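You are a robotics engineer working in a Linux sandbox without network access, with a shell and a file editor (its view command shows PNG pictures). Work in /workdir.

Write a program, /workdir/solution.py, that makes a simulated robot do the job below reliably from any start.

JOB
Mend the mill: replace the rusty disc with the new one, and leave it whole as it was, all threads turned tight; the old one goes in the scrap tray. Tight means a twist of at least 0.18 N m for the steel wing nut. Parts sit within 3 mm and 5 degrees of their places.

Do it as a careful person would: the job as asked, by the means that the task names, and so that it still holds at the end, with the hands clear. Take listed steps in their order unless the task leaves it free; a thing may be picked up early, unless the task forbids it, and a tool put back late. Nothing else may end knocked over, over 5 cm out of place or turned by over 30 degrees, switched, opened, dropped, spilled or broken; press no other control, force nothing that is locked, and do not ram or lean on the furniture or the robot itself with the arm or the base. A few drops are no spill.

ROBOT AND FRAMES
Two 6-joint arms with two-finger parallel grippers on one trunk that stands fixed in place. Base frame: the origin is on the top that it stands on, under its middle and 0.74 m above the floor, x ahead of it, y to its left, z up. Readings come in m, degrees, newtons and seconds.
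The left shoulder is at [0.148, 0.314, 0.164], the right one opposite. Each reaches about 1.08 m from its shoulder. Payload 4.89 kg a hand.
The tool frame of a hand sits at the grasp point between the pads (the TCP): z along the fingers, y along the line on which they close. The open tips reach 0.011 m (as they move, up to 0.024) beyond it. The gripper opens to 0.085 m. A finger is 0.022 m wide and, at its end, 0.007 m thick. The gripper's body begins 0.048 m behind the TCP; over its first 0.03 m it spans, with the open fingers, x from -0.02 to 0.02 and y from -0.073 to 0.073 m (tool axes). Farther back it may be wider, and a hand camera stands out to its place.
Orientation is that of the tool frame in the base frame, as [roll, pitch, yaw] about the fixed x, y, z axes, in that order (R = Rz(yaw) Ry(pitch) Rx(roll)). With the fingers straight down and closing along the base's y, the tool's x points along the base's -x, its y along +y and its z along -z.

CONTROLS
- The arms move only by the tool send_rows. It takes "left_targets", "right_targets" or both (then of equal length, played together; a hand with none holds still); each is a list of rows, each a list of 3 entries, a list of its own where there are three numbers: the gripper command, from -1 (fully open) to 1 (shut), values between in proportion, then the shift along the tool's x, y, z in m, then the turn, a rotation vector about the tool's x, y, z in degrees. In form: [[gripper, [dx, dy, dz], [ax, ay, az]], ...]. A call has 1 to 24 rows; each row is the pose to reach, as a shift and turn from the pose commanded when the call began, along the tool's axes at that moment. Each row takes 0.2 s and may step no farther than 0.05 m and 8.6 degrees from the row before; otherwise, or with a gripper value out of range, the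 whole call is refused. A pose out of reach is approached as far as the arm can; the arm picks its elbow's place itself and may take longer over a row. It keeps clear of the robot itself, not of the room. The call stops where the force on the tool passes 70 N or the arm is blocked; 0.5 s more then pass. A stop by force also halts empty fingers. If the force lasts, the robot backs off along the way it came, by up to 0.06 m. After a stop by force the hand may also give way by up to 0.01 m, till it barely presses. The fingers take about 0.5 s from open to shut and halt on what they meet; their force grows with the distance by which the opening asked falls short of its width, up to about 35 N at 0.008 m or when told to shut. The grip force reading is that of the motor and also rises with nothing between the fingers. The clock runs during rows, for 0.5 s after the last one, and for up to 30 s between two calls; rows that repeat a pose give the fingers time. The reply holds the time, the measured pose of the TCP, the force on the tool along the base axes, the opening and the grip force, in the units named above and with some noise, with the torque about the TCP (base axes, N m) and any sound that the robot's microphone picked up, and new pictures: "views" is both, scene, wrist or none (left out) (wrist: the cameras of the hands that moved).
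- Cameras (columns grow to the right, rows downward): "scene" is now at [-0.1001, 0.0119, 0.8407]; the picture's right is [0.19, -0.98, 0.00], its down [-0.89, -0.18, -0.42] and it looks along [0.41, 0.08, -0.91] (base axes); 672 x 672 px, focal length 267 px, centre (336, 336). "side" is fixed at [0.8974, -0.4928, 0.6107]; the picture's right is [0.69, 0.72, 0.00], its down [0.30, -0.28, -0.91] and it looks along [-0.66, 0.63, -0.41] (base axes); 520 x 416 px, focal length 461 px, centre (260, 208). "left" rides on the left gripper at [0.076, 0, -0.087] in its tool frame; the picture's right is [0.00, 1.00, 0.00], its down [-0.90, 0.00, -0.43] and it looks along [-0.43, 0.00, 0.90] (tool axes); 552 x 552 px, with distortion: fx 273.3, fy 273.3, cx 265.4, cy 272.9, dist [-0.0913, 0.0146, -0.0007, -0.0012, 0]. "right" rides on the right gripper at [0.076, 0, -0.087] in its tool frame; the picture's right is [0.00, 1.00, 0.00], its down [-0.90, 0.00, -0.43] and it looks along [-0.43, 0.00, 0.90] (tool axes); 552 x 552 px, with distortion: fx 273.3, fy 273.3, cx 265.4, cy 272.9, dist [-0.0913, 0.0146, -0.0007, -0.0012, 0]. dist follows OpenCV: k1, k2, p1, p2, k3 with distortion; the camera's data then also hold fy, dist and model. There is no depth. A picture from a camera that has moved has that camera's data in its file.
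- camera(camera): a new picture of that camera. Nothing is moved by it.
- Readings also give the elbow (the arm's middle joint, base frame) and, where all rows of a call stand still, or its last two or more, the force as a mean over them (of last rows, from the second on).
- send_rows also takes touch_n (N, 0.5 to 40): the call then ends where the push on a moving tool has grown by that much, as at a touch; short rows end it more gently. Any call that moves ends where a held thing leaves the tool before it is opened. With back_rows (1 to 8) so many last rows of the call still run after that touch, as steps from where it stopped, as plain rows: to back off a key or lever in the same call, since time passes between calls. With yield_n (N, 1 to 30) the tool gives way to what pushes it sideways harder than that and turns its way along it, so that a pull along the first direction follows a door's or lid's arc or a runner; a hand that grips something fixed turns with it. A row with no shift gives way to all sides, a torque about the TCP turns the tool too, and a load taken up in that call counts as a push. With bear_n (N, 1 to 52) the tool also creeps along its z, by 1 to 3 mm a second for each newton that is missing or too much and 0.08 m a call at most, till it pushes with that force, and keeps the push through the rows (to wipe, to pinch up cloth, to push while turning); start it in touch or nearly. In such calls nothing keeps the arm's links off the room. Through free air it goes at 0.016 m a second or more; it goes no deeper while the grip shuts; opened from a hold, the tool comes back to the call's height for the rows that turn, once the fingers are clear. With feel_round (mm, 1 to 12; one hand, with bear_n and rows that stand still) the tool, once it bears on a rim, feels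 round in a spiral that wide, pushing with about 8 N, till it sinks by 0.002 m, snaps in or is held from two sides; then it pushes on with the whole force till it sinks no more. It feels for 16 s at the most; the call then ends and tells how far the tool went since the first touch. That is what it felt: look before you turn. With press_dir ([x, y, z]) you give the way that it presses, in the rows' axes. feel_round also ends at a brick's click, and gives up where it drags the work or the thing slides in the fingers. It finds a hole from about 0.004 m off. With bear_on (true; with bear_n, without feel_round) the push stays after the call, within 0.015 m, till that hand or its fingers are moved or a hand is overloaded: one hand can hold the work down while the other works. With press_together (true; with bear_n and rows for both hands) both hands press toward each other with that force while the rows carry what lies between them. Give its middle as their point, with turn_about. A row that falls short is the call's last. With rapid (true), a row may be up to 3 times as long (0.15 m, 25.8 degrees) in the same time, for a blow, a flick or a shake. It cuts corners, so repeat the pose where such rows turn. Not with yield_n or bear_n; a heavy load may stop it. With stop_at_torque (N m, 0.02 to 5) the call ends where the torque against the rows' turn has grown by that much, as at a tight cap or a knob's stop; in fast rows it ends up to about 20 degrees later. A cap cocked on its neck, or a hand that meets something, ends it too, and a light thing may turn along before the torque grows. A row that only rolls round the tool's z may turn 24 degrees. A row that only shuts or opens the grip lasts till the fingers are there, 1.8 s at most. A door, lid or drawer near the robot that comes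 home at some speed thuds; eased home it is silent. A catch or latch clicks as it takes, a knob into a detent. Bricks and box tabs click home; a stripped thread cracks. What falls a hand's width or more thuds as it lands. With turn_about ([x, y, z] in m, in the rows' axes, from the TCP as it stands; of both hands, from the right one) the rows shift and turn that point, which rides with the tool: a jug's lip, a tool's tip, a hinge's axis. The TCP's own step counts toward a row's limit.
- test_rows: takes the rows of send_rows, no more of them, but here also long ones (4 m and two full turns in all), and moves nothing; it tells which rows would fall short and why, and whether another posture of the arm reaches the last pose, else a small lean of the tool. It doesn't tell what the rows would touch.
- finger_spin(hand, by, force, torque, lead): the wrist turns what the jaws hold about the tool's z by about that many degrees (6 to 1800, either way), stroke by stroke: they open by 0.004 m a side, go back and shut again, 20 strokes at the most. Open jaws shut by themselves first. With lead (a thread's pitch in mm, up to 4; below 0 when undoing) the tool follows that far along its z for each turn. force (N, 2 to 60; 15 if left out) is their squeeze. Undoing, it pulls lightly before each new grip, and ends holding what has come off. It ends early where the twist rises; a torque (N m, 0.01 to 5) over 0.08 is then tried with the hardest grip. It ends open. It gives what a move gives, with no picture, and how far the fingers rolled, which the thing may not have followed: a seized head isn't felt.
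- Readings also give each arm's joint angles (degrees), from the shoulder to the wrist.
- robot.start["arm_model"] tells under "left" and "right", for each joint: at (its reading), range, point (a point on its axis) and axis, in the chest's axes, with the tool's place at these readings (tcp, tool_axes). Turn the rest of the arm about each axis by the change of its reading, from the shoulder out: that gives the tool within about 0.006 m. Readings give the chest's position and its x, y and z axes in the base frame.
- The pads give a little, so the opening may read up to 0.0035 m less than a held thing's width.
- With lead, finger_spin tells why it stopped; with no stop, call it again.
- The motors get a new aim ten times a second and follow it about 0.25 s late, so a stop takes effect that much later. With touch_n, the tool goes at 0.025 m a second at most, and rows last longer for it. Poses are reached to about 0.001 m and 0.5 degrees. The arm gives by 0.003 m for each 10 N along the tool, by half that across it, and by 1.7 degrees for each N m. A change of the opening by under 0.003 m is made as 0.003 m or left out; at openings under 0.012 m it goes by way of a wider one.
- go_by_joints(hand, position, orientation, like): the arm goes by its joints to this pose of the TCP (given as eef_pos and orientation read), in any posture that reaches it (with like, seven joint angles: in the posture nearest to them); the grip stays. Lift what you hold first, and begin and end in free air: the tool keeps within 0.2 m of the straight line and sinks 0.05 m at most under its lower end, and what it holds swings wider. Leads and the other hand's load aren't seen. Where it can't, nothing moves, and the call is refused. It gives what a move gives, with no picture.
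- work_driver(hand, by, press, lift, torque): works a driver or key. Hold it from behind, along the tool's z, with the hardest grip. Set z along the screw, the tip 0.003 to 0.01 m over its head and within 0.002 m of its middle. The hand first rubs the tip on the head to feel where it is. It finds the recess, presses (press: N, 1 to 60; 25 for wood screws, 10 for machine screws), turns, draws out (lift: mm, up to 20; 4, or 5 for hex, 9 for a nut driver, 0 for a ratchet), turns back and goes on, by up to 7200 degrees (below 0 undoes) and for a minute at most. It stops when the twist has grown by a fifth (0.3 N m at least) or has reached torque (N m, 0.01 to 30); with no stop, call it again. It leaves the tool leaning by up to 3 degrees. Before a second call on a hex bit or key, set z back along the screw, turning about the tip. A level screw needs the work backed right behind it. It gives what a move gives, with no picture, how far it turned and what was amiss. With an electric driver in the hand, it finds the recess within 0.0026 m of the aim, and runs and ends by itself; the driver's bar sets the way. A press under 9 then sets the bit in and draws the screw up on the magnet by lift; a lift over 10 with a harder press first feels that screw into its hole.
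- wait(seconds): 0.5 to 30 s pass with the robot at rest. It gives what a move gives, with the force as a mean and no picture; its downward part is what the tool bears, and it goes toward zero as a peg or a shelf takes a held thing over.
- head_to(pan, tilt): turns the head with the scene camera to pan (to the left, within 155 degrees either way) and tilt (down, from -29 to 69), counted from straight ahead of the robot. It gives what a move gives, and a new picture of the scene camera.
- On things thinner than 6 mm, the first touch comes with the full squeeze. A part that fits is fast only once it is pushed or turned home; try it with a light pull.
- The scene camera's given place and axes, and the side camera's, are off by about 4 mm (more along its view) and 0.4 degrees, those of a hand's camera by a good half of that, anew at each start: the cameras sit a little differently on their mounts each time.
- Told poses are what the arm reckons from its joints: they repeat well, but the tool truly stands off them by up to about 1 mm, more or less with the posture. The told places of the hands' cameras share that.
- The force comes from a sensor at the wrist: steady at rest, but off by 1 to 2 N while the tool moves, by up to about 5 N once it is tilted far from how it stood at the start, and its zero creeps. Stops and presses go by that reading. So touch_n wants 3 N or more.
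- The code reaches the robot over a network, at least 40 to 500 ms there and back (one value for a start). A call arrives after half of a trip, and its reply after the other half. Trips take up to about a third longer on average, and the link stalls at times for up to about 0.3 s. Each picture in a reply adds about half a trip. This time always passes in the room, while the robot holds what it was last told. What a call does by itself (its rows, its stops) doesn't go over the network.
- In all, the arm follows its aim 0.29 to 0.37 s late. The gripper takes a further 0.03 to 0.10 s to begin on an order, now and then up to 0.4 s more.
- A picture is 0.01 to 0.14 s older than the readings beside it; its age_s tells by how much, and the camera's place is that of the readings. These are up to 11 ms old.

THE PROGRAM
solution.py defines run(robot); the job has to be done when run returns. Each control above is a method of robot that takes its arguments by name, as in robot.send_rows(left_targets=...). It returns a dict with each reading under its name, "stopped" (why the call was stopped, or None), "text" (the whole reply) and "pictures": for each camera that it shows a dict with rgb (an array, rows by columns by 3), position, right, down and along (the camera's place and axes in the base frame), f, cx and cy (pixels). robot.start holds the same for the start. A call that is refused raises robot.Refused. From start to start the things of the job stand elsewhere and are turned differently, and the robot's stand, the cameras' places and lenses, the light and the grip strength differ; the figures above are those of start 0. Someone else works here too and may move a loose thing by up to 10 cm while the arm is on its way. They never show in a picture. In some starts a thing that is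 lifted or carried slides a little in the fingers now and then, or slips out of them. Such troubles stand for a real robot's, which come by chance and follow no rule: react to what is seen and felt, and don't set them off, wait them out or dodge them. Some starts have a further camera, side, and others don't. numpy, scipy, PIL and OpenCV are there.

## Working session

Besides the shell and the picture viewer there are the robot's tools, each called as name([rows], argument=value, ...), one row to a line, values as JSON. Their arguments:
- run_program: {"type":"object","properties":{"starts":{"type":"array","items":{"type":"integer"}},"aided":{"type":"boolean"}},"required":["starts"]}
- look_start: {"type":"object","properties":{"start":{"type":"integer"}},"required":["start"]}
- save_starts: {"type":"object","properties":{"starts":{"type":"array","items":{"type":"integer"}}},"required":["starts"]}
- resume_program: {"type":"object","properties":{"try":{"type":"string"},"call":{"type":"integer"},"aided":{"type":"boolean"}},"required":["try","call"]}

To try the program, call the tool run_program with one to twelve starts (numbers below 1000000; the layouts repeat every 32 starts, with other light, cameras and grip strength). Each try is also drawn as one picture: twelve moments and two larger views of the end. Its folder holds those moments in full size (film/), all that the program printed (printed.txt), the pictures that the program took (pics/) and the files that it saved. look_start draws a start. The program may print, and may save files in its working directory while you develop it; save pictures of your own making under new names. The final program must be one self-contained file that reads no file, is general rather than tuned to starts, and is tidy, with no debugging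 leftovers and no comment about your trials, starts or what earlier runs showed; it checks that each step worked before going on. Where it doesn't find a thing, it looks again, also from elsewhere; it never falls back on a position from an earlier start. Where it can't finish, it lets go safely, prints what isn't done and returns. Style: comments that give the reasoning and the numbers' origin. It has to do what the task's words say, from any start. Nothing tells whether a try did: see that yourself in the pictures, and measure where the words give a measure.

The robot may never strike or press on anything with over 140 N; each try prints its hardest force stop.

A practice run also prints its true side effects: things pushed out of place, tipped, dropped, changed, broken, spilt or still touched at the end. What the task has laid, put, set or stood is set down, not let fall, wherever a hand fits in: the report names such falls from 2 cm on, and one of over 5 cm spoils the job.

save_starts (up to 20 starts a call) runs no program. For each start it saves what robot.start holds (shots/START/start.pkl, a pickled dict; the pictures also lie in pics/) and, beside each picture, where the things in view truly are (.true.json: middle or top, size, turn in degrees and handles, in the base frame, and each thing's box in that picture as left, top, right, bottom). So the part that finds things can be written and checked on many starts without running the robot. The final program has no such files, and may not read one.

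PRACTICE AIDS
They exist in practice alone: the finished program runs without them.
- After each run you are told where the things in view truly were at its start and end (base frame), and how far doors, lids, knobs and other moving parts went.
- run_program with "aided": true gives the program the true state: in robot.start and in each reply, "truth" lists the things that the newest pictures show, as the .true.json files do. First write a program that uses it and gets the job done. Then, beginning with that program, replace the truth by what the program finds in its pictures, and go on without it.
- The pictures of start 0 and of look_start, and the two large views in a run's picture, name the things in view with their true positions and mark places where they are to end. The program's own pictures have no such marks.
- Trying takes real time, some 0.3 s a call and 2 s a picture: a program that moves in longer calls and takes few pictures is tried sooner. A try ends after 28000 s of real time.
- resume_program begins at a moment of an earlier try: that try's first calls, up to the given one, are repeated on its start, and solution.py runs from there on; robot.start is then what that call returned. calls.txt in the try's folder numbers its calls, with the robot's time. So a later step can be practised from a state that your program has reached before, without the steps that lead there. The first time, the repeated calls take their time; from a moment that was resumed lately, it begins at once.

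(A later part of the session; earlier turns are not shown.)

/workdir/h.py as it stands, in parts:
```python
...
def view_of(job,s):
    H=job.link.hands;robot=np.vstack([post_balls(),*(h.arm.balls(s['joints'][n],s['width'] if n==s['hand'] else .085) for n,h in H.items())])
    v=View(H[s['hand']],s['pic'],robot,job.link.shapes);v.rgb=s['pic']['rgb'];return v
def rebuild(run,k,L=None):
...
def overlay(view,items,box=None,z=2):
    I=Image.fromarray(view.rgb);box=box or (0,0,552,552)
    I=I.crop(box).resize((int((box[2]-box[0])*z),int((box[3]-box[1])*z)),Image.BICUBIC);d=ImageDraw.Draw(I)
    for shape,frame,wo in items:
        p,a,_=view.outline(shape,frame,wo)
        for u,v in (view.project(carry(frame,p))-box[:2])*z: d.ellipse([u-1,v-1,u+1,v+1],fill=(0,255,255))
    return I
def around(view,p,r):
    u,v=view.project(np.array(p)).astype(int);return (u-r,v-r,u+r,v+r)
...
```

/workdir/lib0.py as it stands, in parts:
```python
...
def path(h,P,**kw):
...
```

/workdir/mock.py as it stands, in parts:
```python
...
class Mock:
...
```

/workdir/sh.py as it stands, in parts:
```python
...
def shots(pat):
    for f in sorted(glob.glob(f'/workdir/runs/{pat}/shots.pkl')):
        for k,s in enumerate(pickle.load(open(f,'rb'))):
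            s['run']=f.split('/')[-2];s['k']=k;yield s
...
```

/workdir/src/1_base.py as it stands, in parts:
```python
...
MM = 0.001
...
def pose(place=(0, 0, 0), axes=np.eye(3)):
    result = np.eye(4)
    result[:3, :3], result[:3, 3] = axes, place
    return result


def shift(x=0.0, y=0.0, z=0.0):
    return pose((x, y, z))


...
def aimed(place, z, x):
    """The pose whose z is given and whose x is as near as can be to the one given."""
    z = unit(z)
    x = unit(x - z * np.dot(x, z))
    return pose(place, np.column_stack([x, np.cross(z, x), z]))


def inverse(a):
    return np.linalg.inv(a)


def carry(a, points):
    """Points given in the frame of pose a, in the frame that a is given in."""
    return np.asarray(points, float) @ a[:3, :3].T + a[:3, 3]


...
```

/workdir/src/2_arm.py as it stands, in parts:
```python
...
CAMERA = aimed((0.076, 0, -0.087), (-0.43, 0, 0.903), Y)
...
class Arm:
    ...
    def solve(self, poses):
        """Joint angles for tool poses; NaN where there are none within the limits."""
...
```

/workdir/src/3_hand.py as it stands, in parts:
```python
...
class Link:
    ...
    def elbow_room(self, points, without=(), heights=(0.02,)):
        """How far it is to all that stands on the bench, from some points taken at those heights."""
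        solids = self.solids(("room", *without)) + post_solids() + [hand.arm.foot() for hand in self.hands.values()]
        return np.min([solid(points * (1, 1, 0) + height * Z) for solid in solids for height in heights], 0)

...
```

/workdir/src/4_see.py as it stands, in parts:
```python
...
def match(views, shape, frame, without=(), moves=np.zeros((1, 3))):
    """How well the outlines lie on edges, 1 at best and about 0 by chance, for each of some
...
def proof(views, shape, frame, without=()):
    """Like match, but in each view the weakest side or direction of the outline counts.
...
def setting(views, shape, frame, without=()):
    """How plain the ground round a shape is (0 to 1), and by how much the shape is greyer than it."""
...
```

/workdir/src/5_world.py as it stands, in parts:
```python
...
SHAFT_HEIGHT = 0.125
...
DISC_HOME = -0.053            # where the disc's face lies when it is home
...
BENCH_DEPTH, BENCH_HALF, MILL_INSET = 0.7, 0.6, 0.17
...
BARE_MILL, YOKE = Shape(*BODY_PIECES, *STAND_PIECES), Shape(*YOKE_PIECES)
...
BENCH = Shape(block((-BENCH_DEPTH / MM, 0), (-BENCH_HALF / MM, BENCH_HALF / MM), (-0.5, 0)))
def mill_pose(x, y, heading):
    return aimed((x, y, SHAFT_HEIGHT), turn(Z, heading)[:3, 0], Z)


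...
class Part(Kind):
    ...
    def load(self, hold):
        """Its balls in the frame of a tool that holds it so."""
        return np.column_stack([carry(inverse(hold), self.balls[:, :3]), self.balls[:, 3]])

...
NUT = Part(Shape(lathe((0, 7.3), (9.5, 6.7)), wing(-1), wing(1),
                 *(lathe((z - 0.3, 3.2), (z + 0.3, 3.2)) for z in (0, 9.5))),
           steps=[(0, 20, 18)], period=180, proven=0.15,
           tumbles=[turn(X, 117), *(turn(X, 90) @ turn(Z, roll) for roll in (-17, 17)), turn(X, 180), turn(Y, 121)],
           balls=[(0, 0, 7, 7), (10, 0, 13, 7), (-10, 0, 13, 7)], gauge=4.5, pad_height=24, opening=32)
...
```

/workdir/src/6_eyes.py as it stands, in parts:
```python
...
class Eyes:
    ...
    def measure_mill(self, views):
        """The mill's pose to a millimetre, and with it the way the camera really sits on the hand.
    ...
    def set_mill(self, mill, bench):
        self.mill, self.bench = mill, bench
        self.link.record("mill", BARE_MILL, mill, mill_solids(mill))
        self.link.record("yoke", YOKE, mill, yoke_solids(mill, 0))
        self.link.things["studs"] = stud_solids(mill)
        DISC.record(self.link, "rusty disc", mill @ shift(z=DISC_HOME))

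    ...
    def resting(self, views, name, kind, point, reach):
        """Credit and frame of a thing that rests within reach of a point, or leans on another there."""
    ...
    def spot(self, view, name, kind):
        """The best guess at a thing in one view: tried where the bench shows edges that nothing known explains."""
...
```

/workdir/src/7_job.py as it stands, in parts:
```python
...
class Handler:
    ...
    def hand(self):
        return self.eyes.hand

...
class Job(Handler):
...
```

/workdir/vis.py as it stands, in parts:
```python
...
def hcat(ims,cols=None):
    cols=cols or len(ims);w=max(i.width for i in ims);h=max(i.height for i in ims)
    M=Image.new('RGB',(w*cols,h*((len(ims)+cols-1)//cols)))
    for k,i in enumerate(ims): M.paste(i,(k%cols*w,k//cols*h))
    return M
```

View /workdir/runs/047_start272/film.png

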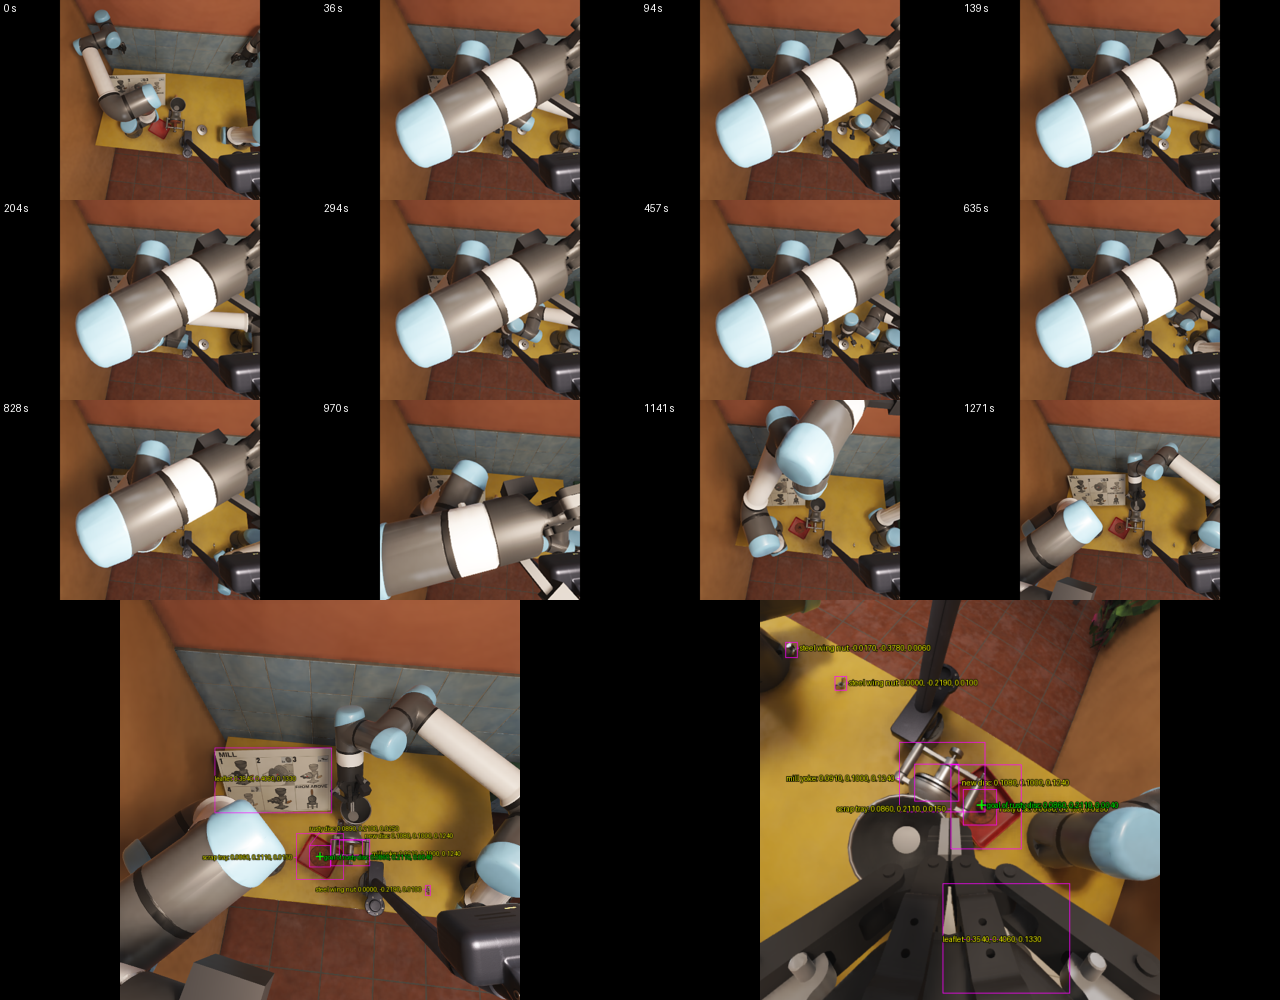

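```bash
cd /workdir; ls runs/047_start272/pics | grep png | tr '\n' ' '; echo; grep camera runs/047_start272/calls.txt | awk '{printf "%s:%s ",$1,$2}'; echo; cat runs/047_start272/pics/$(ls runs/047_start272/pics | grep json | tail -1); echo; cat sh2.py; cat h.py; cat m.py
```

```text
000_left.png 000_right.png 000_scene.png 000_side.png 003_left.png 008_right.png 020_right.png 026_right.png 031_right.png 036_right.png 040_right.png 047_right.png 052_right.png 057_right.png 062_right.png 070_right.png 097_right.png 104_right.png 108_right.png 153_right.png 157_right.png 161_right.png 168_right.png 172_right.png 216_right.png 233_right.png 238_right.png 243_right.png 266_right.png 270_right.png 274_right.png 278_right.png 284_right.png 318_right.png 333_right.png 337_right.png 341_right.png 354_right.png 359_right.png 363_right.png 375_right.png 379_right.png 384_right.png 398_right.png 403_right.png 408_right.png 420_right.png 424_right.png 429_right.png 442_right.png 446_right.png 450_right.png 463_right.png 468_right.png 472_right.png 483_right.png 487_right.png 491_right.png 505_right.png 509_right.png 513_right.png 527_right.png 531_right.png 535_right.png 546_right.png 551_right.png 555_right.png 568_right.png 573_right.png 579_right.png 620_right.png 661_right.png 705_right.png 743_right.png 783_right.png 822_right.png 859_right.png 
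3:3.2 7:6.6 16:22.3 21:29.6 25:35.9 29:40.9 33:45.7 38:72.0 42:76.7 46:89.4 50:94.1 58:98.6 80:133.1 86:138.8 90:143.2 126:245.3 130:249.7 134:254.4 140:260.6 144:265.3 182:371.9 198:390.6 203:396.2 208:399.9 229:437.9 233:440.6 237:445.8 241:451.4 246:458.3 278:528.2 292:549.5 296:553.2 300:558.6 312:578.2 317:582.8 321:587.2 332:608.2 336:614.8 341:620.1 354:647.2 359:652.4 364:658.4 375:678.9 379:683.4 384:688.8 396:708.1 400:712.9 404:717.1 417:738.4 421:745.5 425:751.0 436:770.8 440:776.6 444:782.7 457:807.4 461:815.0 465:819.6 478:842.2 482:846.5 486:850.7 497:869.7 501:876.0 505:881.5 518:905.3 523:912.1 528:918.1 568:974.4 608:1030.4 651:1086.7 689:1121.2 728:1168.9 766:1214.5 802:1271.3 
{"position": [0.1965, 0.1006, 0.4531], "right": [-0.4727, 0.8635, 0.1761], "down": [0.859, 0.4961, -0.127], "along": [-0.197, 0.0912, -0.9762], "f": 273.3, "cx": 265.4, "cy": 272.9, "fy": 273.3, "dist": [-0.0913, 0.0146, -0.0007, -0.0012, 0], "model": "radial", "age_s": 0.056}
import pickle,glob,sys,numpy as np,cv2,vis
from PIL import Image,ImageDraw
def load(run):
    f=open(f'/workdir/runs/{run}/shots.pk','rb');L=[]
    while True:
        try: s=pickle.load(f)
        except EOFError: return L
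        s['pic']['rgb']=cv2.imdecode(s['pic']['rgb'],1);s['k']=len(L);L.append(s)
if __name__=='__main__':
    L=load(sys.argv[1]);a,b=map(int,sys.argv[2].split(':'));w=int(sys.argv[4]) if len(sys.argv)>4 else 300;ims=[]
    for s in L[a:b]:
        I=Image.fromarray(s['pic']['rgb']).resize((w,w));ImageDraw.Draw(I).text((3,3),f"{s['k']} #{s['call']} {s['tag']}",fill=(0,255,255));ims.append(I)
    print(len(L));vis.hcat(ims,int(sys.argv[3]) if len(sys.argv)>3 else 5).save('/tmp/s.png')
# offline: rebuild the program's state at a recorded picture, on a kinematic mock
import sys,time,glob,types,numpy as np,mock,sh2,vis
from PIL import Image,ImageDraw
np.set_printoptions(precision=2,suppress=True,linewidth=200)
exec(''.join(open(f).read() for f in sorted(glob.glob('/workdir/src/*.py'))),globals())
def put(m,joints,width=None):
    for h,q in joints.items():
        T=m.T[h]=m.arm[h].tools(q)[0];m.d[h+'_eef_pos']=T[:3,3].tolist();m.d[h+'_orientation']=Rotation.from_matrix(T[:3,:3]).as_euler('xyz',degrees=True).tolist()
        m.d[h+'_joint angles']=np.insert(q,2,0).tolist()
def view_of(job,s):
    H=job.link.hands;robot=np.vstack([post_balls(),*(h.arm.balls(s['joints'][n],s['width'] if n==s['hand'] else .085) for n,h in H.items())])
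    v=View(H[s['hand']],s['pic'],robot,job.link.shapes);v.rgb=s['pic']['rgb'];return v
def rebuild(run,k,L=None):
    L=L or sh2.load(run);s=L[k];m=mock.Mock(3,globals());put(m,s['joints']);m.d[s['hand']+'_width']=s['width'];m.start=m.d
    job=Job(m);e=job.eyes;link=job.link;e.hand=link.hands[L[2]['hand']];e.hand.opening=s['width'];t=s if k>6 or len(L)<8 else L[7]
    e.hand.mount_error=next(x['mount'] for x in L[max(k,7):]+[s] if x['hand']==e.hand.name)
    e.set_mill(t['mill'],t['bench']);e.views=[view_of(job,x) for x in L[:7]]
    link.things['room']=bench_solids(e.bench,np.sign(e.hand.arm.shoulder@e.bench[:3,1]));link.over_bench=box(e.bench,(-BENCH_DEPTH,-BENCH_HALF,-1),(0,BENCH_HALF,2));e.map_bench()
    if 'rusty disc' not in s['frames']: link.forget('rusty disc')
    for n,f in s['frames'].items():
        if n=='yoke': job.slide=(inverse(e.mill)@f)[2,3];link.record('yoke',YOKE,f,yoke_solids(e.mill,job.slide))
        elif n!='mill': (NUT if 'nut' in n else DISC if 'disc' in n else TRAY).record(link,n,f)
    return job,L
def why(hand,q,**k):
    b=gripper_balls(hand.width);r={n:hand.arm.room(q,b,[],s)[0] for n,s in hand.link.things.items()}
    r.update(post=hand.arm.room(q,b,post_solids(),[])[0],other=hand.arm.room(q,b,hand.other.solids,[])[0],own=hand.arm.room(q,b,[],[])[0])
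    return {n:int(v*1e3) for n,v in sorted(r.items(),key=lambda x:x[1])[:4]}
def overlay(view,items,box=None,z=2):
    I=Image.fromarray(view.rgb);box=box or (0,0,552,552)
    I=I.crop(box).resize((int((box[2]-box[0])*z),int((box[3]-box[1])*z)),Image.BICUBIC);d=ImageDraw.Draw(I)
    for shape,frame,wo in items:
        p,a,_=view.outline(shape,frame,wo)
        for u,v in (view.project(carry(frame,p))-box[:2])*z: d.ellipse([u-1,v-1,u+1,v+1],fill=(0,255,255))
    return I
def around(view,p,r):
    u,v=view.project(np.array(p)).astype(int);return (u-r,v-r,u+r,v+r)
def map_picture(e,z=3):
    cells=e.cells();out=[]
    for view in e.views:
        shown=view.shows(cells.reshape(-1,3),margin=.008).reshape(cells.shape[:2]);rgb=sample(view.rgb,view.project(cells))*shown[...,None];out.append(rgb)
    c=e.link.things['clutter'][0](cells+.1*Z);out.append(np.dstack([(c<-.024)*255,(c<0)*128,0*c]).astype(np.uint8))
    return [Image.fromarray(o.astype(np.uint8)).resize((240*z//2,140*z//2)) for o in out]
# kinematic rehearsal of the whole job with perfect eyes
from h import *
import mock
def alltruth(n):
    T={}
    for k in (n+32*k for k in range(6)): T={**mock.truths(k),**T}
    if n%32==0: T['leaflet']={'centre':[-.204,-.198,0],'yaw':90}
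    T.setdefault('leaflet',{'centre':[.4,.25,0],'yaw':90});T.setdefault('nix scrap',{'top':[.08,.22,0],'yaw':90})
    return T
LOG=[];WORLD={};LOOK=[True]
def survey(e):
    link=e.link;T=WORLD['T'];yk=T['mill yoke'];f=1 if abs(yk['yaw'])<90 else -1
    mill=mill_pose(.1+f*.024,yk['centre'][1],0 if f>0 else 180);e.set_mill(mill,aimed(carry(mill,(-SHAFT_HEIGHT,0,MILL_INSET)),Z,mill[:3,2]))
    e.hand=link.hands['right' if f<0 else 'left'];link.things['room']=bench_solids(e.bench,np.sign(e.hand.arm.shoulder@e.bench[:3,1]))
    link.over_bench=box(e.bench,(-BENCH_DEPTH,-BENCH_HALF,-1),(0,BENCH_HALF,2))
    l=T['leaflet'];link.things['clutter']=[box(pose((*l['centre'][:2],0))@turn(Z,l['yaw']),(-.24,-.12,0),(.24,.12,.28))]
    e.park(e.hand.other);t=T['nix scrap'];TRAY.record(link,'tray',pose((*t['top'][:2],0))@turn(Z,t['yaw']));DISC.record(link,'new disc',pose((*T['new disc']['centre'][:2],0)))
def find(e,name,kind):
    f=e.link.frame(name)
    if LOOK[0]: e.look(carry(f,kind.shape.middle),.18+kind.radius,without=[name])
    return f
def on_axis(e,name,kind,home,far):
    if name not in e.link.shapes or not mounted(e.link.frame(name)): return None
    v=[]
    for k in range(2*LOOK[0]): v.append(e.look(carry(home,kind.shape.middle),.16+kind.radius,v,[name]))
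    return 0,0
Eyes.survey,Eyes.find,Eyes.on_axis=survey,find,on_axis
Eyes.shoot=lambda e,h:types.SimpleNamespace(told=h.pose@CAMERA)
Handler.clasp=lambda s,n,g:s.hand.grip(g or .036)
_send=Hand.send
def send(s,poses,**o):
    fr=sys._getframe(2).f_code.co_name;up=sys._getframe(1).f_code.co_name
    if o.get('touch_n')==3.5: _send(s,poses[:8]);return True
    if o.get('touch_n')==16 and abs(WORLD['job'].slide)>.01: _send(s,straight(s.aim,pose(WORLD['job'].outward*.008)@poses[-1],.01));return True
    if up=='poke' and o: _send(s,poses[:2]);return True
    if up=='run_down':
        WORLD['n']=WORLD.get('n',0)+1;_send(s,poses);return WORLD['n']%(24+int(sys.argv[-1])%2)==0
    return _send(s,poses)
Hand.send=send;Job.press_wing=lambda *a:True;Hand.force=lambda s,g:0*Z
_best=Hand.best
def best(s,options,way,cost,purpose,**w):
    o=_best(s,options,way,cost,purpose,**w)
    if purpose!='look' and 'park' not in purpose:
        LOG.append(purpose.split()[0]+':'+','.join(str(int(x if abs(x)>=1 else x*1e3)) if np.isscalar(x) else '(%.2f %.2f)'%tuple(x[:2,3] if x.ndim>1 else x[:2]) for x in o[:2+('set' not in purpose and 'get' not in purpose)])+'|%.0f'%(s.gaps([way(*o)],w['width'],w.get('without',()))[0]*1e3))
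    return o
Hand.best=best
def new(n):
    WORLD.clear();WORLD['T']=alltruth(n);m=mock.Mock(n,globals());job=WORLD['job']=Job(m);LOG.clear();return job,m
if __name__=='__main__':
  for n in map(int,sys.argv[1:]):
    job,m=new(n);t=time.time()
    for what,step in job.steps():
        try: step()
        except Trouble as e: LOG.append(f'\n   FAIL {what}: {e}');break
    else: job.stand_clear()
    print(n,WORLD['T']['mill yoke']['centre'][1],'t',int(m.t),'cpu',int(time.time()-t),' '.join(LOG),flush=True)
```

```bash
cd /workdir; cat > pp.py <<'E'
# montage of a try's own pictures: pp.py run a:b cols width [x,y,z r]  (crop round a point, rectified from above if r given)
import sys,glob,json,numpy as np,cv2,vis
from PIL import Image,ImageDraw
def pics(run):
    out=[]
    for f in sorted(glob.glob(f'/workdir/runs/{run}/pics/*.png'),key=lambda f:int(f.split('/')[-1].split('_')[0]))[4:]:
        out.append(f)
    return out
def pic(f):
    d=json.load(open(f[:-3]+'json'));d['rgb']=np.array(Image.open(f).convert('RGB'));return d
def project(d,P):
    R=np.column_stack([d['right'],d['down'],d['along']]);L=(np.asarray(P,float)-d['position'])@R
    x,y=L[...,0]/L[...,2],L[...,1]/L[...,2];k1,k2,p1,p2,k3=d['dist'];r=x*x+y*y;g=1+r*(k1+r*k2)
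    return np.stack([d['cx']+d['f']*x*g,d['cy']+d['fy']*y*g],-1)
if __name__=='__main__':
    F=pics(sys.argv[1]);s=slice(*[int(x) for x in sys.argv[2].split(':')]);w=int(sys.argv[4]);ims=[]
    for k,f in list(enumerate(F))[s]:
        d=pic(f)
        if len(sys.argv)>6:
            c=np.array(eval(sys.argv[5]));r=float(sys.argv[6]);g=np.linspace(r,-r,w);P=c+np.stack([*np.meshgrid(g,g,indexing='ij'),np.zeros((w,w))],-1)
            I=Image.fromarray(cv2.remap(d['rgb'],project(d,P).astype(np.float32)-.5,None,cv2.INTER_CUBIC))
        elif len(sys.argv)>5:
            I=Image.fromarray(d['rgb']);u,v=project(d,eval(sys.argv[5]));ImageDraw.Draw(I).ellipse([u-25,v-25,u+25,v+25],outline=(0,255,255),width=2);I=I.resize((w,w))
        else: I=Image.fromarray(d['rgb']).resize((w,w))
        ImageDraw.Draw(I).text((3,3),f"{k} {f.split('/')[-1][:-10]}",fill=(0,255,255));ims.append(I)
    print(len(F));vis.hcat(ims,int(sys.argv[3])).save('/tmp/s.png')
E
python3 pp.py 047_start272 29:70 7 190 "(0.0,-.33,.005)" .11; cp /tmp/s.png /tmp/s1.png
```

```text
73
```

View /tmp/s1.png

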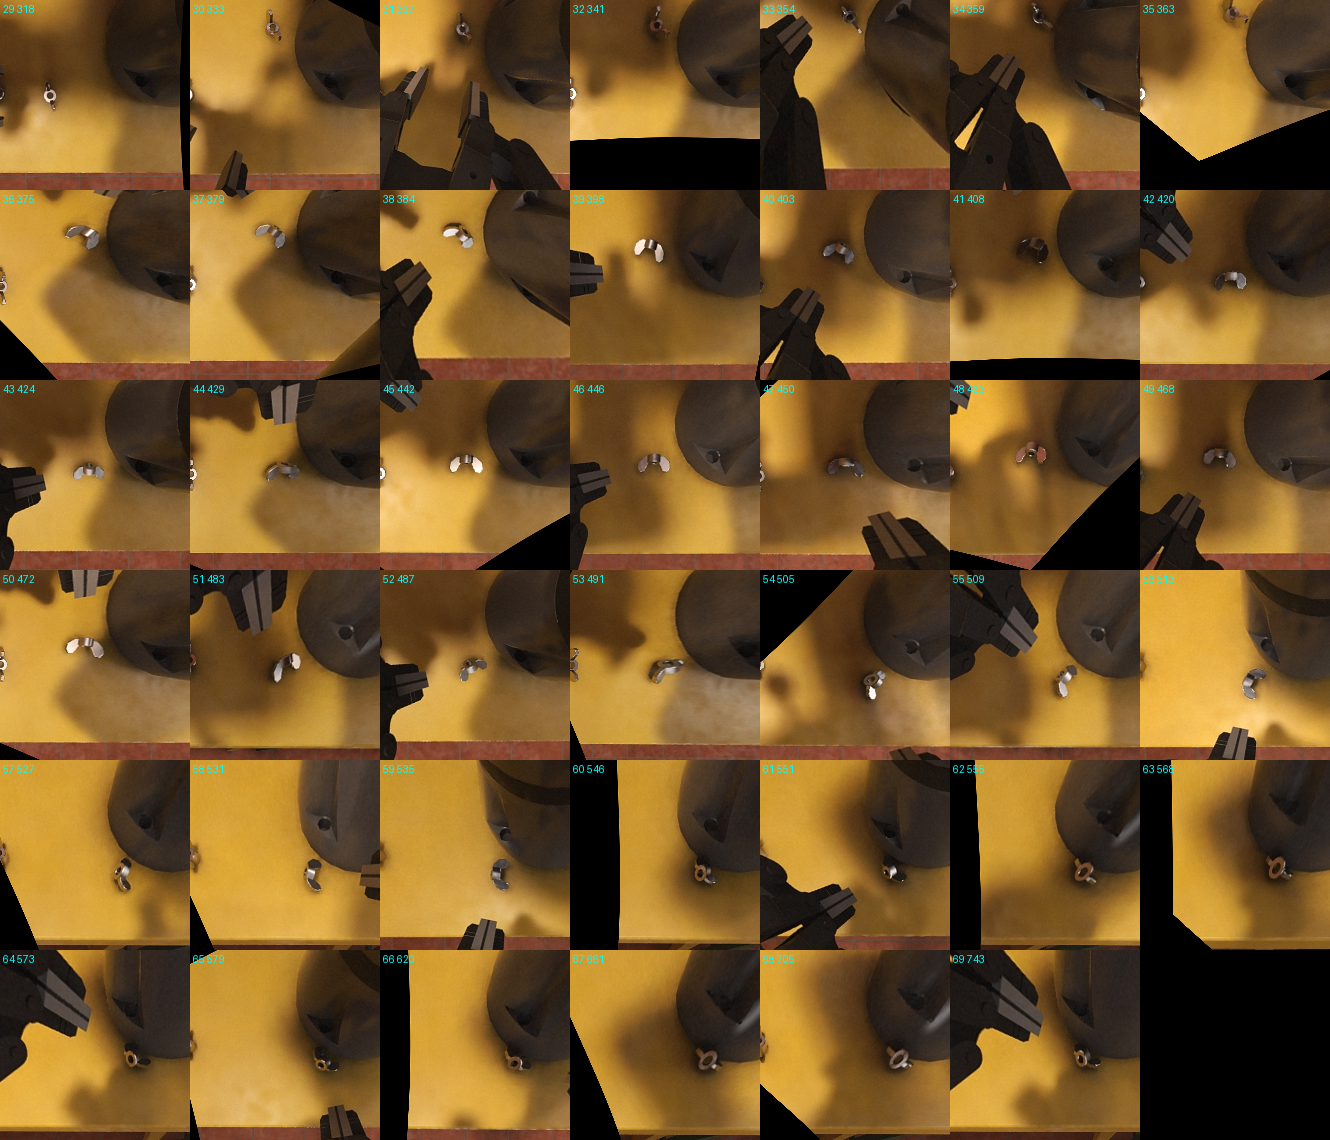

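```bash
cd /workdir; python3 pp.py 047_start257 26:74 8 170 "(0.13,-.07,.005)" .09; cp /tmp/s.png /tmp/s1.png;  python3 pp.py 047_start257 30:50 5 270 "(0.142,-.049,.005)"; cp /tmp/s.png /tmp/s2.png
```

```text
237
237
```

View /tmp/s1.png

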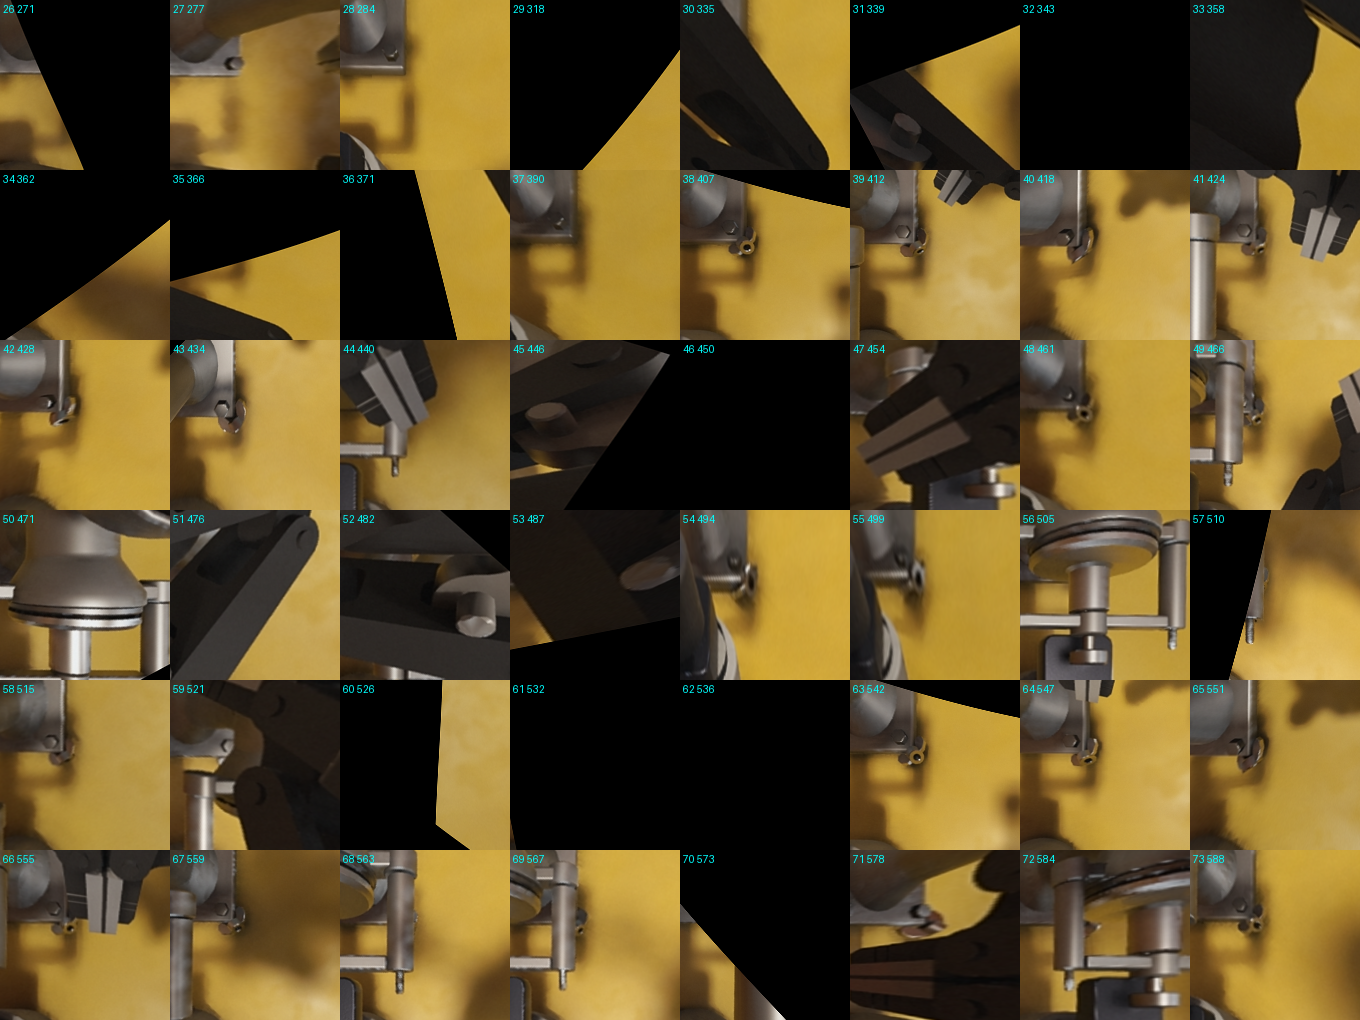

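```bash
cd /workdir; cat mock.py | head -70; cat fd.py | head -60; cat /tmp/dm.py; cat /tmp/t5.py; cat /tmp/nat.py 2>/dev/null || cat nat.py
```

```text
"""Kinematic stand-in for the robot, for checking plans offline."""
import pickle,glob,json,numpy as np
from scipy.spatial.transform import Rotation as Rot
def truths(s):
    th={}
    for f in sorted(glob.glob(f'/workdir/shots/{s}/pics/*.true.json')):
        for t in json.load(open(f))['things']:
            if 'nut' not in t['name']: th[t['name']]=t
    return th
class Mock:
    class Refused(Exception): pass
    def __init__(s,n,ns):
        s.start=pickle.load(open(f'/workdir/shots/{n}/start.pkl','rb'));s.d=dict(s.start);s.ns=ns;s.t=0;s.calls=0
        s.arm={h:ns['Arm'](s.start,h) for h in('left','right')}
        s.T={h:ns['pose'](s.d[h+'_eef_pos'],Rot.from_euler('xyz',s.d[h+'_orientation'],degrees=True).as_matrix()) for h in s.arm}
    def send_rows(s,**k):
        s.d=dict(s.d);s.calls+=1
        for h in s.arm:
            rows=k.get(h+'_targets')
            if not rows: continue
            assert len(rows)<=24
            T0=s.T[h];prev=T0
            for g,p,r in rows:
                T=T0@s.ns['pose'](p,Rot.from_rotvec(np.radians(r)).as_matrix());D=np.linalg.inv(prev)@T
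                if np.linalg.norm(D[:3,3])>.05 or np.linalg.norm(s.ns['twist'](D))>8.6: raise s.Refused('step')
                prev=T
            s.T[h]=T;s.t+=.2*len(rows)+.9
            lim=s.arm[h].limits.copy();s.arm[h].limits=lim+[-4,4];q=s.arm[h].solve(T)[0];s.arm[h].limits=lim
            s.d[h+'_eef_pos']=T[:3,3].tolist();s.d[h+'_orientation']=Rot.from_matrix(T[:3,:3]).as_euler('xyz',degrees=True).tolist()
            s.d[h+'_joint angles']=np.insert(q,2,0).tolist();s.d[h+'_width']=(1-g)*.0425
        s.d['time_s']=round(s.t,1);s.d['stopped']=None;s.d['text']='';return s.d
    def test_rows(s,**k): return {'text':''}
    def camera(s,**k): return s.d
if __name__=='__main__':
    import sys,time
    ns={};exec(open('/workdir/solution.py').read(),ns)
    for n in sys.argv[1:]:
        t=time.time();m=Mock(int(n),ns);ns['run'](m);print('start',n,'robot s',m.t,'calls',m.calls,'cpu',round(time.time()-t,1))
# finder check: spot() on every single view with a loose part in truth, resting() on close pairs
from h import *
import pickle
out=[]
for run in sys.argv[2:]:
    L=sh2.load(run);seen={}
    for k in range(11,len(L)):
        s=L[k];name=s['tag'][5:] if s['tag'].startswith('find') else name
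        if s['tag'].startswith('on_axis') or 'stand' in s['tag']: continue
        kind=NUT if 'nut' in name else DISC if 'disc' in name else TRAY
        T=[x for x in s['truth'] if ('nut' in x['name'] if kind is NUT else name in x['name'] if kind is DISC else 'nix' in x['name'])]
        T=[np.array(x.get('centre') or x['top']) for x in T];T=[c for c in T if c[2]<.06 and not any(n!=name and 'nut' in n and norm(f[:2,3]-c[:2])<.012 for n,f in s['frames'].items())]
        key=(name,tuple(np.round(T[0],2)) if T else None,s['tag'][:4]);seen[key]=seen.get(key,0)+1
        if seen[key]>(5 if s['tag'][:4]=='tour' else 2): continue
        job,_=rebuild(run,k,L);v=view_of(job,s)
        T=[c for c in T if v.shows(c[None],[name],.015)[0]]
        q,f=job.eyes.spot(v,name,kind)
        err=min([norm((carry(f,kind.shape.middle)-c)[:2]) for c in T],default=9) if f is not None else 9
        out.append(dict(run=run,k=k,name=name,q=q,f=f,err=err,vis=bool(T),dist=T and norm(T[0]-v.camera[:3,3])))
    pickle.dump(out,open(sys.argv[1],'wb'))
import sys; sys.path.insert(0,'/workdir')
import os; os.chdir('/workdir')
from m import *
n=int(sys.argv[1]);LOOK[0]=False;rng=np.random.default_rng(n)
job,mm=new(n);job.prepare();job.ready('new disc',DISC);link=job.link;e=job.eyes;W=e.hand;O=W.other
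what=sys.argv[2];kind=NUT if what[0]=='n' else DISC;name='first nut' if kind is NUT else 'new disc'
rests=[r for r in kind.rests if (upright(r) if what[1]=='s' else -.7<r[2,2]<.5 and (kind is DISC or abs(r[2,1])>.5))]
e.park(W);parked={W.name:W.joints,O.name:O.joints}
def feas(hand,frame):
    ex,ro=pinches(kind,frame)
    if kind is NUT: ro=ro._replace(holds=[h for h in ro.holds if upright(frame) or abs(h[0][0,1])>.9])
    for c,p in (('#',ex),('+',ro)):
        if (hand.gaps([pinch_way(frame@h) for h,_ in p.holds],p.opening,[name])>.001).any(): return c
    g=kind.ground(frame);top=np.array([*g[:2,3],carry(frame,kind.shape.ends)[...,2].max()*.7])
    room=lambda p:min(link.elbow_room(p,[name]),-link.over_bench(p),.12)
    pushes=[turn(Z,h)[:3,0]*.04 for h in range(0,360,30)];pushes=[p for p in pushes if room(g[:3,3]+p)>min(room(g[:3,3])+.005,.06)]
    T=[turn(Z,a)@low_hold(t)@turn(Z,f) for a in range(0,360,30) for t in (0,20,40,55,70) for f in (0,180)]
    r=''
    st=[(pose(g[:3,3]-(kind.radius+.018)*unit(p))@t,p) for p in pushes for t in T]
    ok=hand.gaps([[backed(s),s] for s,p in st],0)>.001;st=[x for x,o in zip(st,ok) if o]
    if (hand.gaps([[pose(1.3*p)@s,backed(pose(1.3*p)@s)] for s,p in st],0,[name])>.001).any(): r='s'
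    st=[pose(top)@t for t in T];ok=hand.gaps([[backed(s),raised(s,.015),s] for s in st],0,[name])>.001;st=[x for x,o in zip(st,ok) if o]
    if (hand.gaps([[pose(p)@s,backed(pose(p)@s)] for s in st for p in pushes],0,[name])>.001).any(): r='b' if r else 'd'
    return r
sg=np.sign(W.arm.shoulder[1]);x0=e.bench[0,3];sx=-e.bench[0,0]
ys=np.arange(-.56,.31,.025)*-sg
for d in np.arange(.02,.42,.025):
    row=['','']
    for y in ys:
        p=np.array([x0+sx*d,y,0])
        if link.elbow_room(p,[name])<kind.radius*.6: row[0]+=' ';row[1]+=' ';continue
        frame=pose(p+Z*e.floor(kind,p))@rests[rng.integers(len(rests))];kind.record(link,name,frame)
        r=feas(W,frame);row[0]+=r or 'X'
        if r in('#','+'): row[1]+='.';continue
        r2='X'
        for swing in (-90,0,120,200):
            put(mm,{W.name:np.array([swing,0,30,120,125,90.])});link.latest=mm.d
            r2=feas(O,frame) or 'X'
            if r2!='X': break
        put(mm,parked);link.latest=mm.d;row[1]+=r2
    print('%5.2f'%(x0+sx*d),row[0],'|',row[1],flush=True)
import sys; sys.path.insert(0,'/workdir')
import os; os.chdir('/workdir')
from m import *
n=int(sys.argv[1]);LOOK[0]=False;rng=np.random.default_rng(n)
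job,mm=new(n);(job.eyes.survey(),job.prepare());link=job.link;e=job.eyes;job.ready('new disc',DISC);link.forget('new disc')
name,kind='first nut',NUT;home=job.hand.joints;oh=job.hand.other.joints
rests=[r for r in NUT.rests if upright(r) or abs(r[2,1])>.5]
Hand.travel=lambda s,g,o=None:(put(mm,{s.name:s.arm.solve(g)[0]}),setattr(link,'latest',mm.d),setattr(s,'aim',g))
for xy in sys.argv[2:]:
    x,y=map(float,xy.split(','))
    put(mm,{job.hand.name:home,job.hand.other.name:oh});link.latest=mm.d
    for h in link.hands.values(): h.aim=h.pose
    p=np.array([x,y,0]);out=[]
    kind.record(link,name,pose(p)@rests[rng.integers(len(rests))]);print(xy,'up %.2f'%link.frame(name)[2,2],end=' ')
    for k in range(6):
        LOG.clear()
        try: job.transfer(name,kind,job.edge_goals(name,kind))
        except Trouble as z: out.append('X');job.held=job.hand.load=None;break
        out.append(('O' if abs(job.hand.joints[2]-30)<.1 else LOG[-1][0])+str((kind.ground(link.frame(name))[:2,3]*1e3).round().astype(int))+LOG[-1][LOG[-1].index('|'):])
        if LOG[-1][:3]=='set': break
    print(' '.join(out),flush=True)
import re,glob,numpy as np
for f in sorted(glob.glob('/workdir/runs/0[234]*/log.txt')):
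    L=open(f).read().split('\n');part='?'
    for i,l in enumerate(L):
        m=re.search(r"clasp \['(.*?)'",l)
        if m: part=m.group(1)
        if 'left the tool' in l and 'FAIL' not in l:
            p=re.search(r'\[ *(-?[\d.]+) +(-?[\d.]+) +(-?[\d.]+) *\]',l)
            nx=next((x for x in L[i+1:i+60] if x.strip().startswith('find '+part)),'')
            q=re.search(r'<\[ *(-?[\d.]+) +(-?[\d.]+) +(-?[\d.]+) *\] (up\S+)',nx)
            via=re.findall(r'< (take_off|put_on|transfer)',L[i+1])
            if p: print(f.split('/')[-2][:12].replace('start',''),part[-4:].strip(),via[:1],[int(float(x)) for x in p.groups()],'->',q and [int(float(x)) for x in q.groups()[:2]],q and q.group(4),q and 'd=%d'%np.hypot(float(p.group(1))-float(q.group(1)),float(p.group(2))-float(q.group(2))))
```

```bash
cd /workdir; cat > cv.py <<'E'
# convert an unlogged try's pictures into shots.pk (cv.py run)
from h import *
import pp,pickle
run=sys.argv[1];F=pp.pics(run);m=mock.Mock(3,globals());job=Job(m);e=job.eyes;H=job.link.hands
L=[];J={}
for k,f in enumerate(F):
    d=pp.pic(f);h='left' if 'left' in f else 'right';d={a:(np.array(b) if isinstance(b,list) else b) for a,b in d.items()}
    cam=pose(d['position'],np.column_stack([d[x] for x in('right','down','along')]));cam[:3,:3]=Rotation.from_matrix(cam[:3,:3]).as_matrix()
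    arm=H[h].arm;lim=arm.limits.copy();arm.limits=lim+[-4,4];J[h]=arm.solve(cam@inverse(CAMERA))[0];arm.limits=lim
    if k>=2: J['left' if h=='right' else 'right']=np.array([90.,0,30,120,125,90])
    L.append(dict(tag='?',call=int(f.split('/')[-1].split('_')[0]),hand=h,pic=d,truth=[],tool=cam@inverse(CAMERA),width=.085 if k<12 else .03,joints=dict(J),frames={},k=k))
L[0]['joints']=L[1]['joints']
e.hand=H[L[2]['hand']];y=float(sys.argv[2]);mill=mill_pose(.076,y,180);e.set_mill(mill,aimed(carry(mill,(-SHAFT_HEIGHT,0,MILL_INSET)),Z,mill[:3,2]))
V=[view_of(job,s) for s in L[:7]];mill=e.measure_mill(V[3:7]);e.set_mill(mill,aimed(carry(mill,(-SHAFT_HEIGHT,0,MILL_INSET)),Z,mill[:3,2]))
moves=np.arange(-.06,.06,MM)[:,None]*mill[:3,2];bench=pose(moves[match(V[-5:],BENCH,e.bench,moves=moves).argmax()])@e.bench
print(mill[:3,3]*1e3,bench[:3,3]*1e3,e.hand.mount_error[:3,3]*1e3)
with open(f'runs/{run}/shots.pk','wb') as o:
    for s in L:
        s.update(mill=mill,bench=bench,mount=e.hand.mount_error,frames={'yoke':mill,'new disc':mill@shift(z=DISC_HOME)} if s['k']>6 else {'rusty disc':mill@shift(z=DISC_HOME)});s['pic']['rgb']=cv2.imencode('.png',s['pic']['rgb'])[1];pickle.dump(s,o)
E
python3 cv.py 047_start257 0; python3 cv.py 047_start272 .1
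cat > /tmp/a.py <<'E'
import sys; sys.path.insert(0,'/workdir')
from h import *
job,L=rebuild('047_start257',38);e=job.eyes;name='second nut';p=np.array([.142,-.049,0]);ims=[]
for s in L[38:46]: s['width']=0
for ks in ([38],[39],[40],[41],[42],[43],[38,39],[39,40],[41,42]):
    V=[view_of(job,L[k]) for k in ks]
    q,f=e.spot(V[0],name,NUT);q2,f2=e.resting(V,name,NUT,p,.012)
    print(ks,'spot %.2f'%q,f is not None and f[:3,3]*1e3,'rest %.2f'%q2,carry(f2,NUT.shape.middle)*1e3,'up %.2f'%f2[2,2],'proof %.2f match %.2f'%(proof(V,NUT.shape,f2,[name]),match(V,NUT.shape,f2,[name])[0]),np.round(setting(V,NUT.shape,f2,[name]),2),'room',job.link.elbow_room(carry(f2,NUT.shape.middle),[name,'clutter']))
    ims.append(overlay(V[-1],[(NUT.shape,f2,[name]),(BARE_MILL,e.mill,['mill'])],around(V[-1],p,60),3))
vis.hcat(ims,3).save('/tmp/s.png')
E
python3 /tmp/a.py
```

```text
[ 75.37   0.1  125.  ] [-93.63   1.19   0.  ] [2.04 1.67 0.46]
[ 76.68 100.54 125.  ] [-93.32 100.54   0.  ] [0.88 0.53 1.05]
[38] spot 0.39 [  -5.58 -218.61    0.3 ] rest 0.29 [141.24 -49.81   6.3 ] up -0.45 proof 0.37 match 0.51 [0.84 0.67] room 0.013079790121693205
[39] spot 0.10 [135.48 -53.8   10.77] rest 0.10 [141.79 -47.69   6.3 ] up -0.45 proof 0.21 match 0.38 [0.79 0.42] room 0.011462934917350532
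[40] spot 0.32 [  -8.46 -218.2     0.3 ] rest 0.01 [140.88 -47.83   6.3 ] up -0.45 proof 0.17 match 0.38 [0.73 0.71] room 0.012176011740131132
[41] spot 0.42 [  -5.42 -218.05    0.3 ] rest 0.04 [141.84 -48.84   6.3 ] up -0.45 proof 0.31 match 0.41 [0.6  0.55] room 0.01208654091102218
[42] spot 0.32 [  -6.29 -217.79    0.3 ] rest -0.10 [141.45 -48.96   6.3 ] up -0.45 proof 0.16 match 0.43 [0.6  0.75] room 0.012436368194309544
[43] spot 0.10 [133.29 -55.22  10.77] rest 0.10 [139.2  -48.74   6.3 ] up -0.45 proof 0.20 match 0.37 [0.8 0.5] room 0.013919010397174155
[38, 39] spot 0.39 [  -5.58 -218.61    0.3 ] rest 0.21 [141.32 -49.51   6.3 ] up -0.45 proof 0.29 match 0.41 [0.83 0.54] room 0.012853393485834143
[39, 40] spot 0.10 [135.48 -53.8   10.77] rest 0.05 [141.62 -47.87   6.56] up -0.22 proof 0.23 match 0.41 [0.76 0.6 ] room 0.011682898508204469
[41, 42] spot 0.42 [  -5.42 -218.05    0.3 ] rest -0.05 [141.88 -48.53   6.39] up -0.35 proof 0.28 match 0.44 [0.58 0.7 ] room 0.011881116151443527
```

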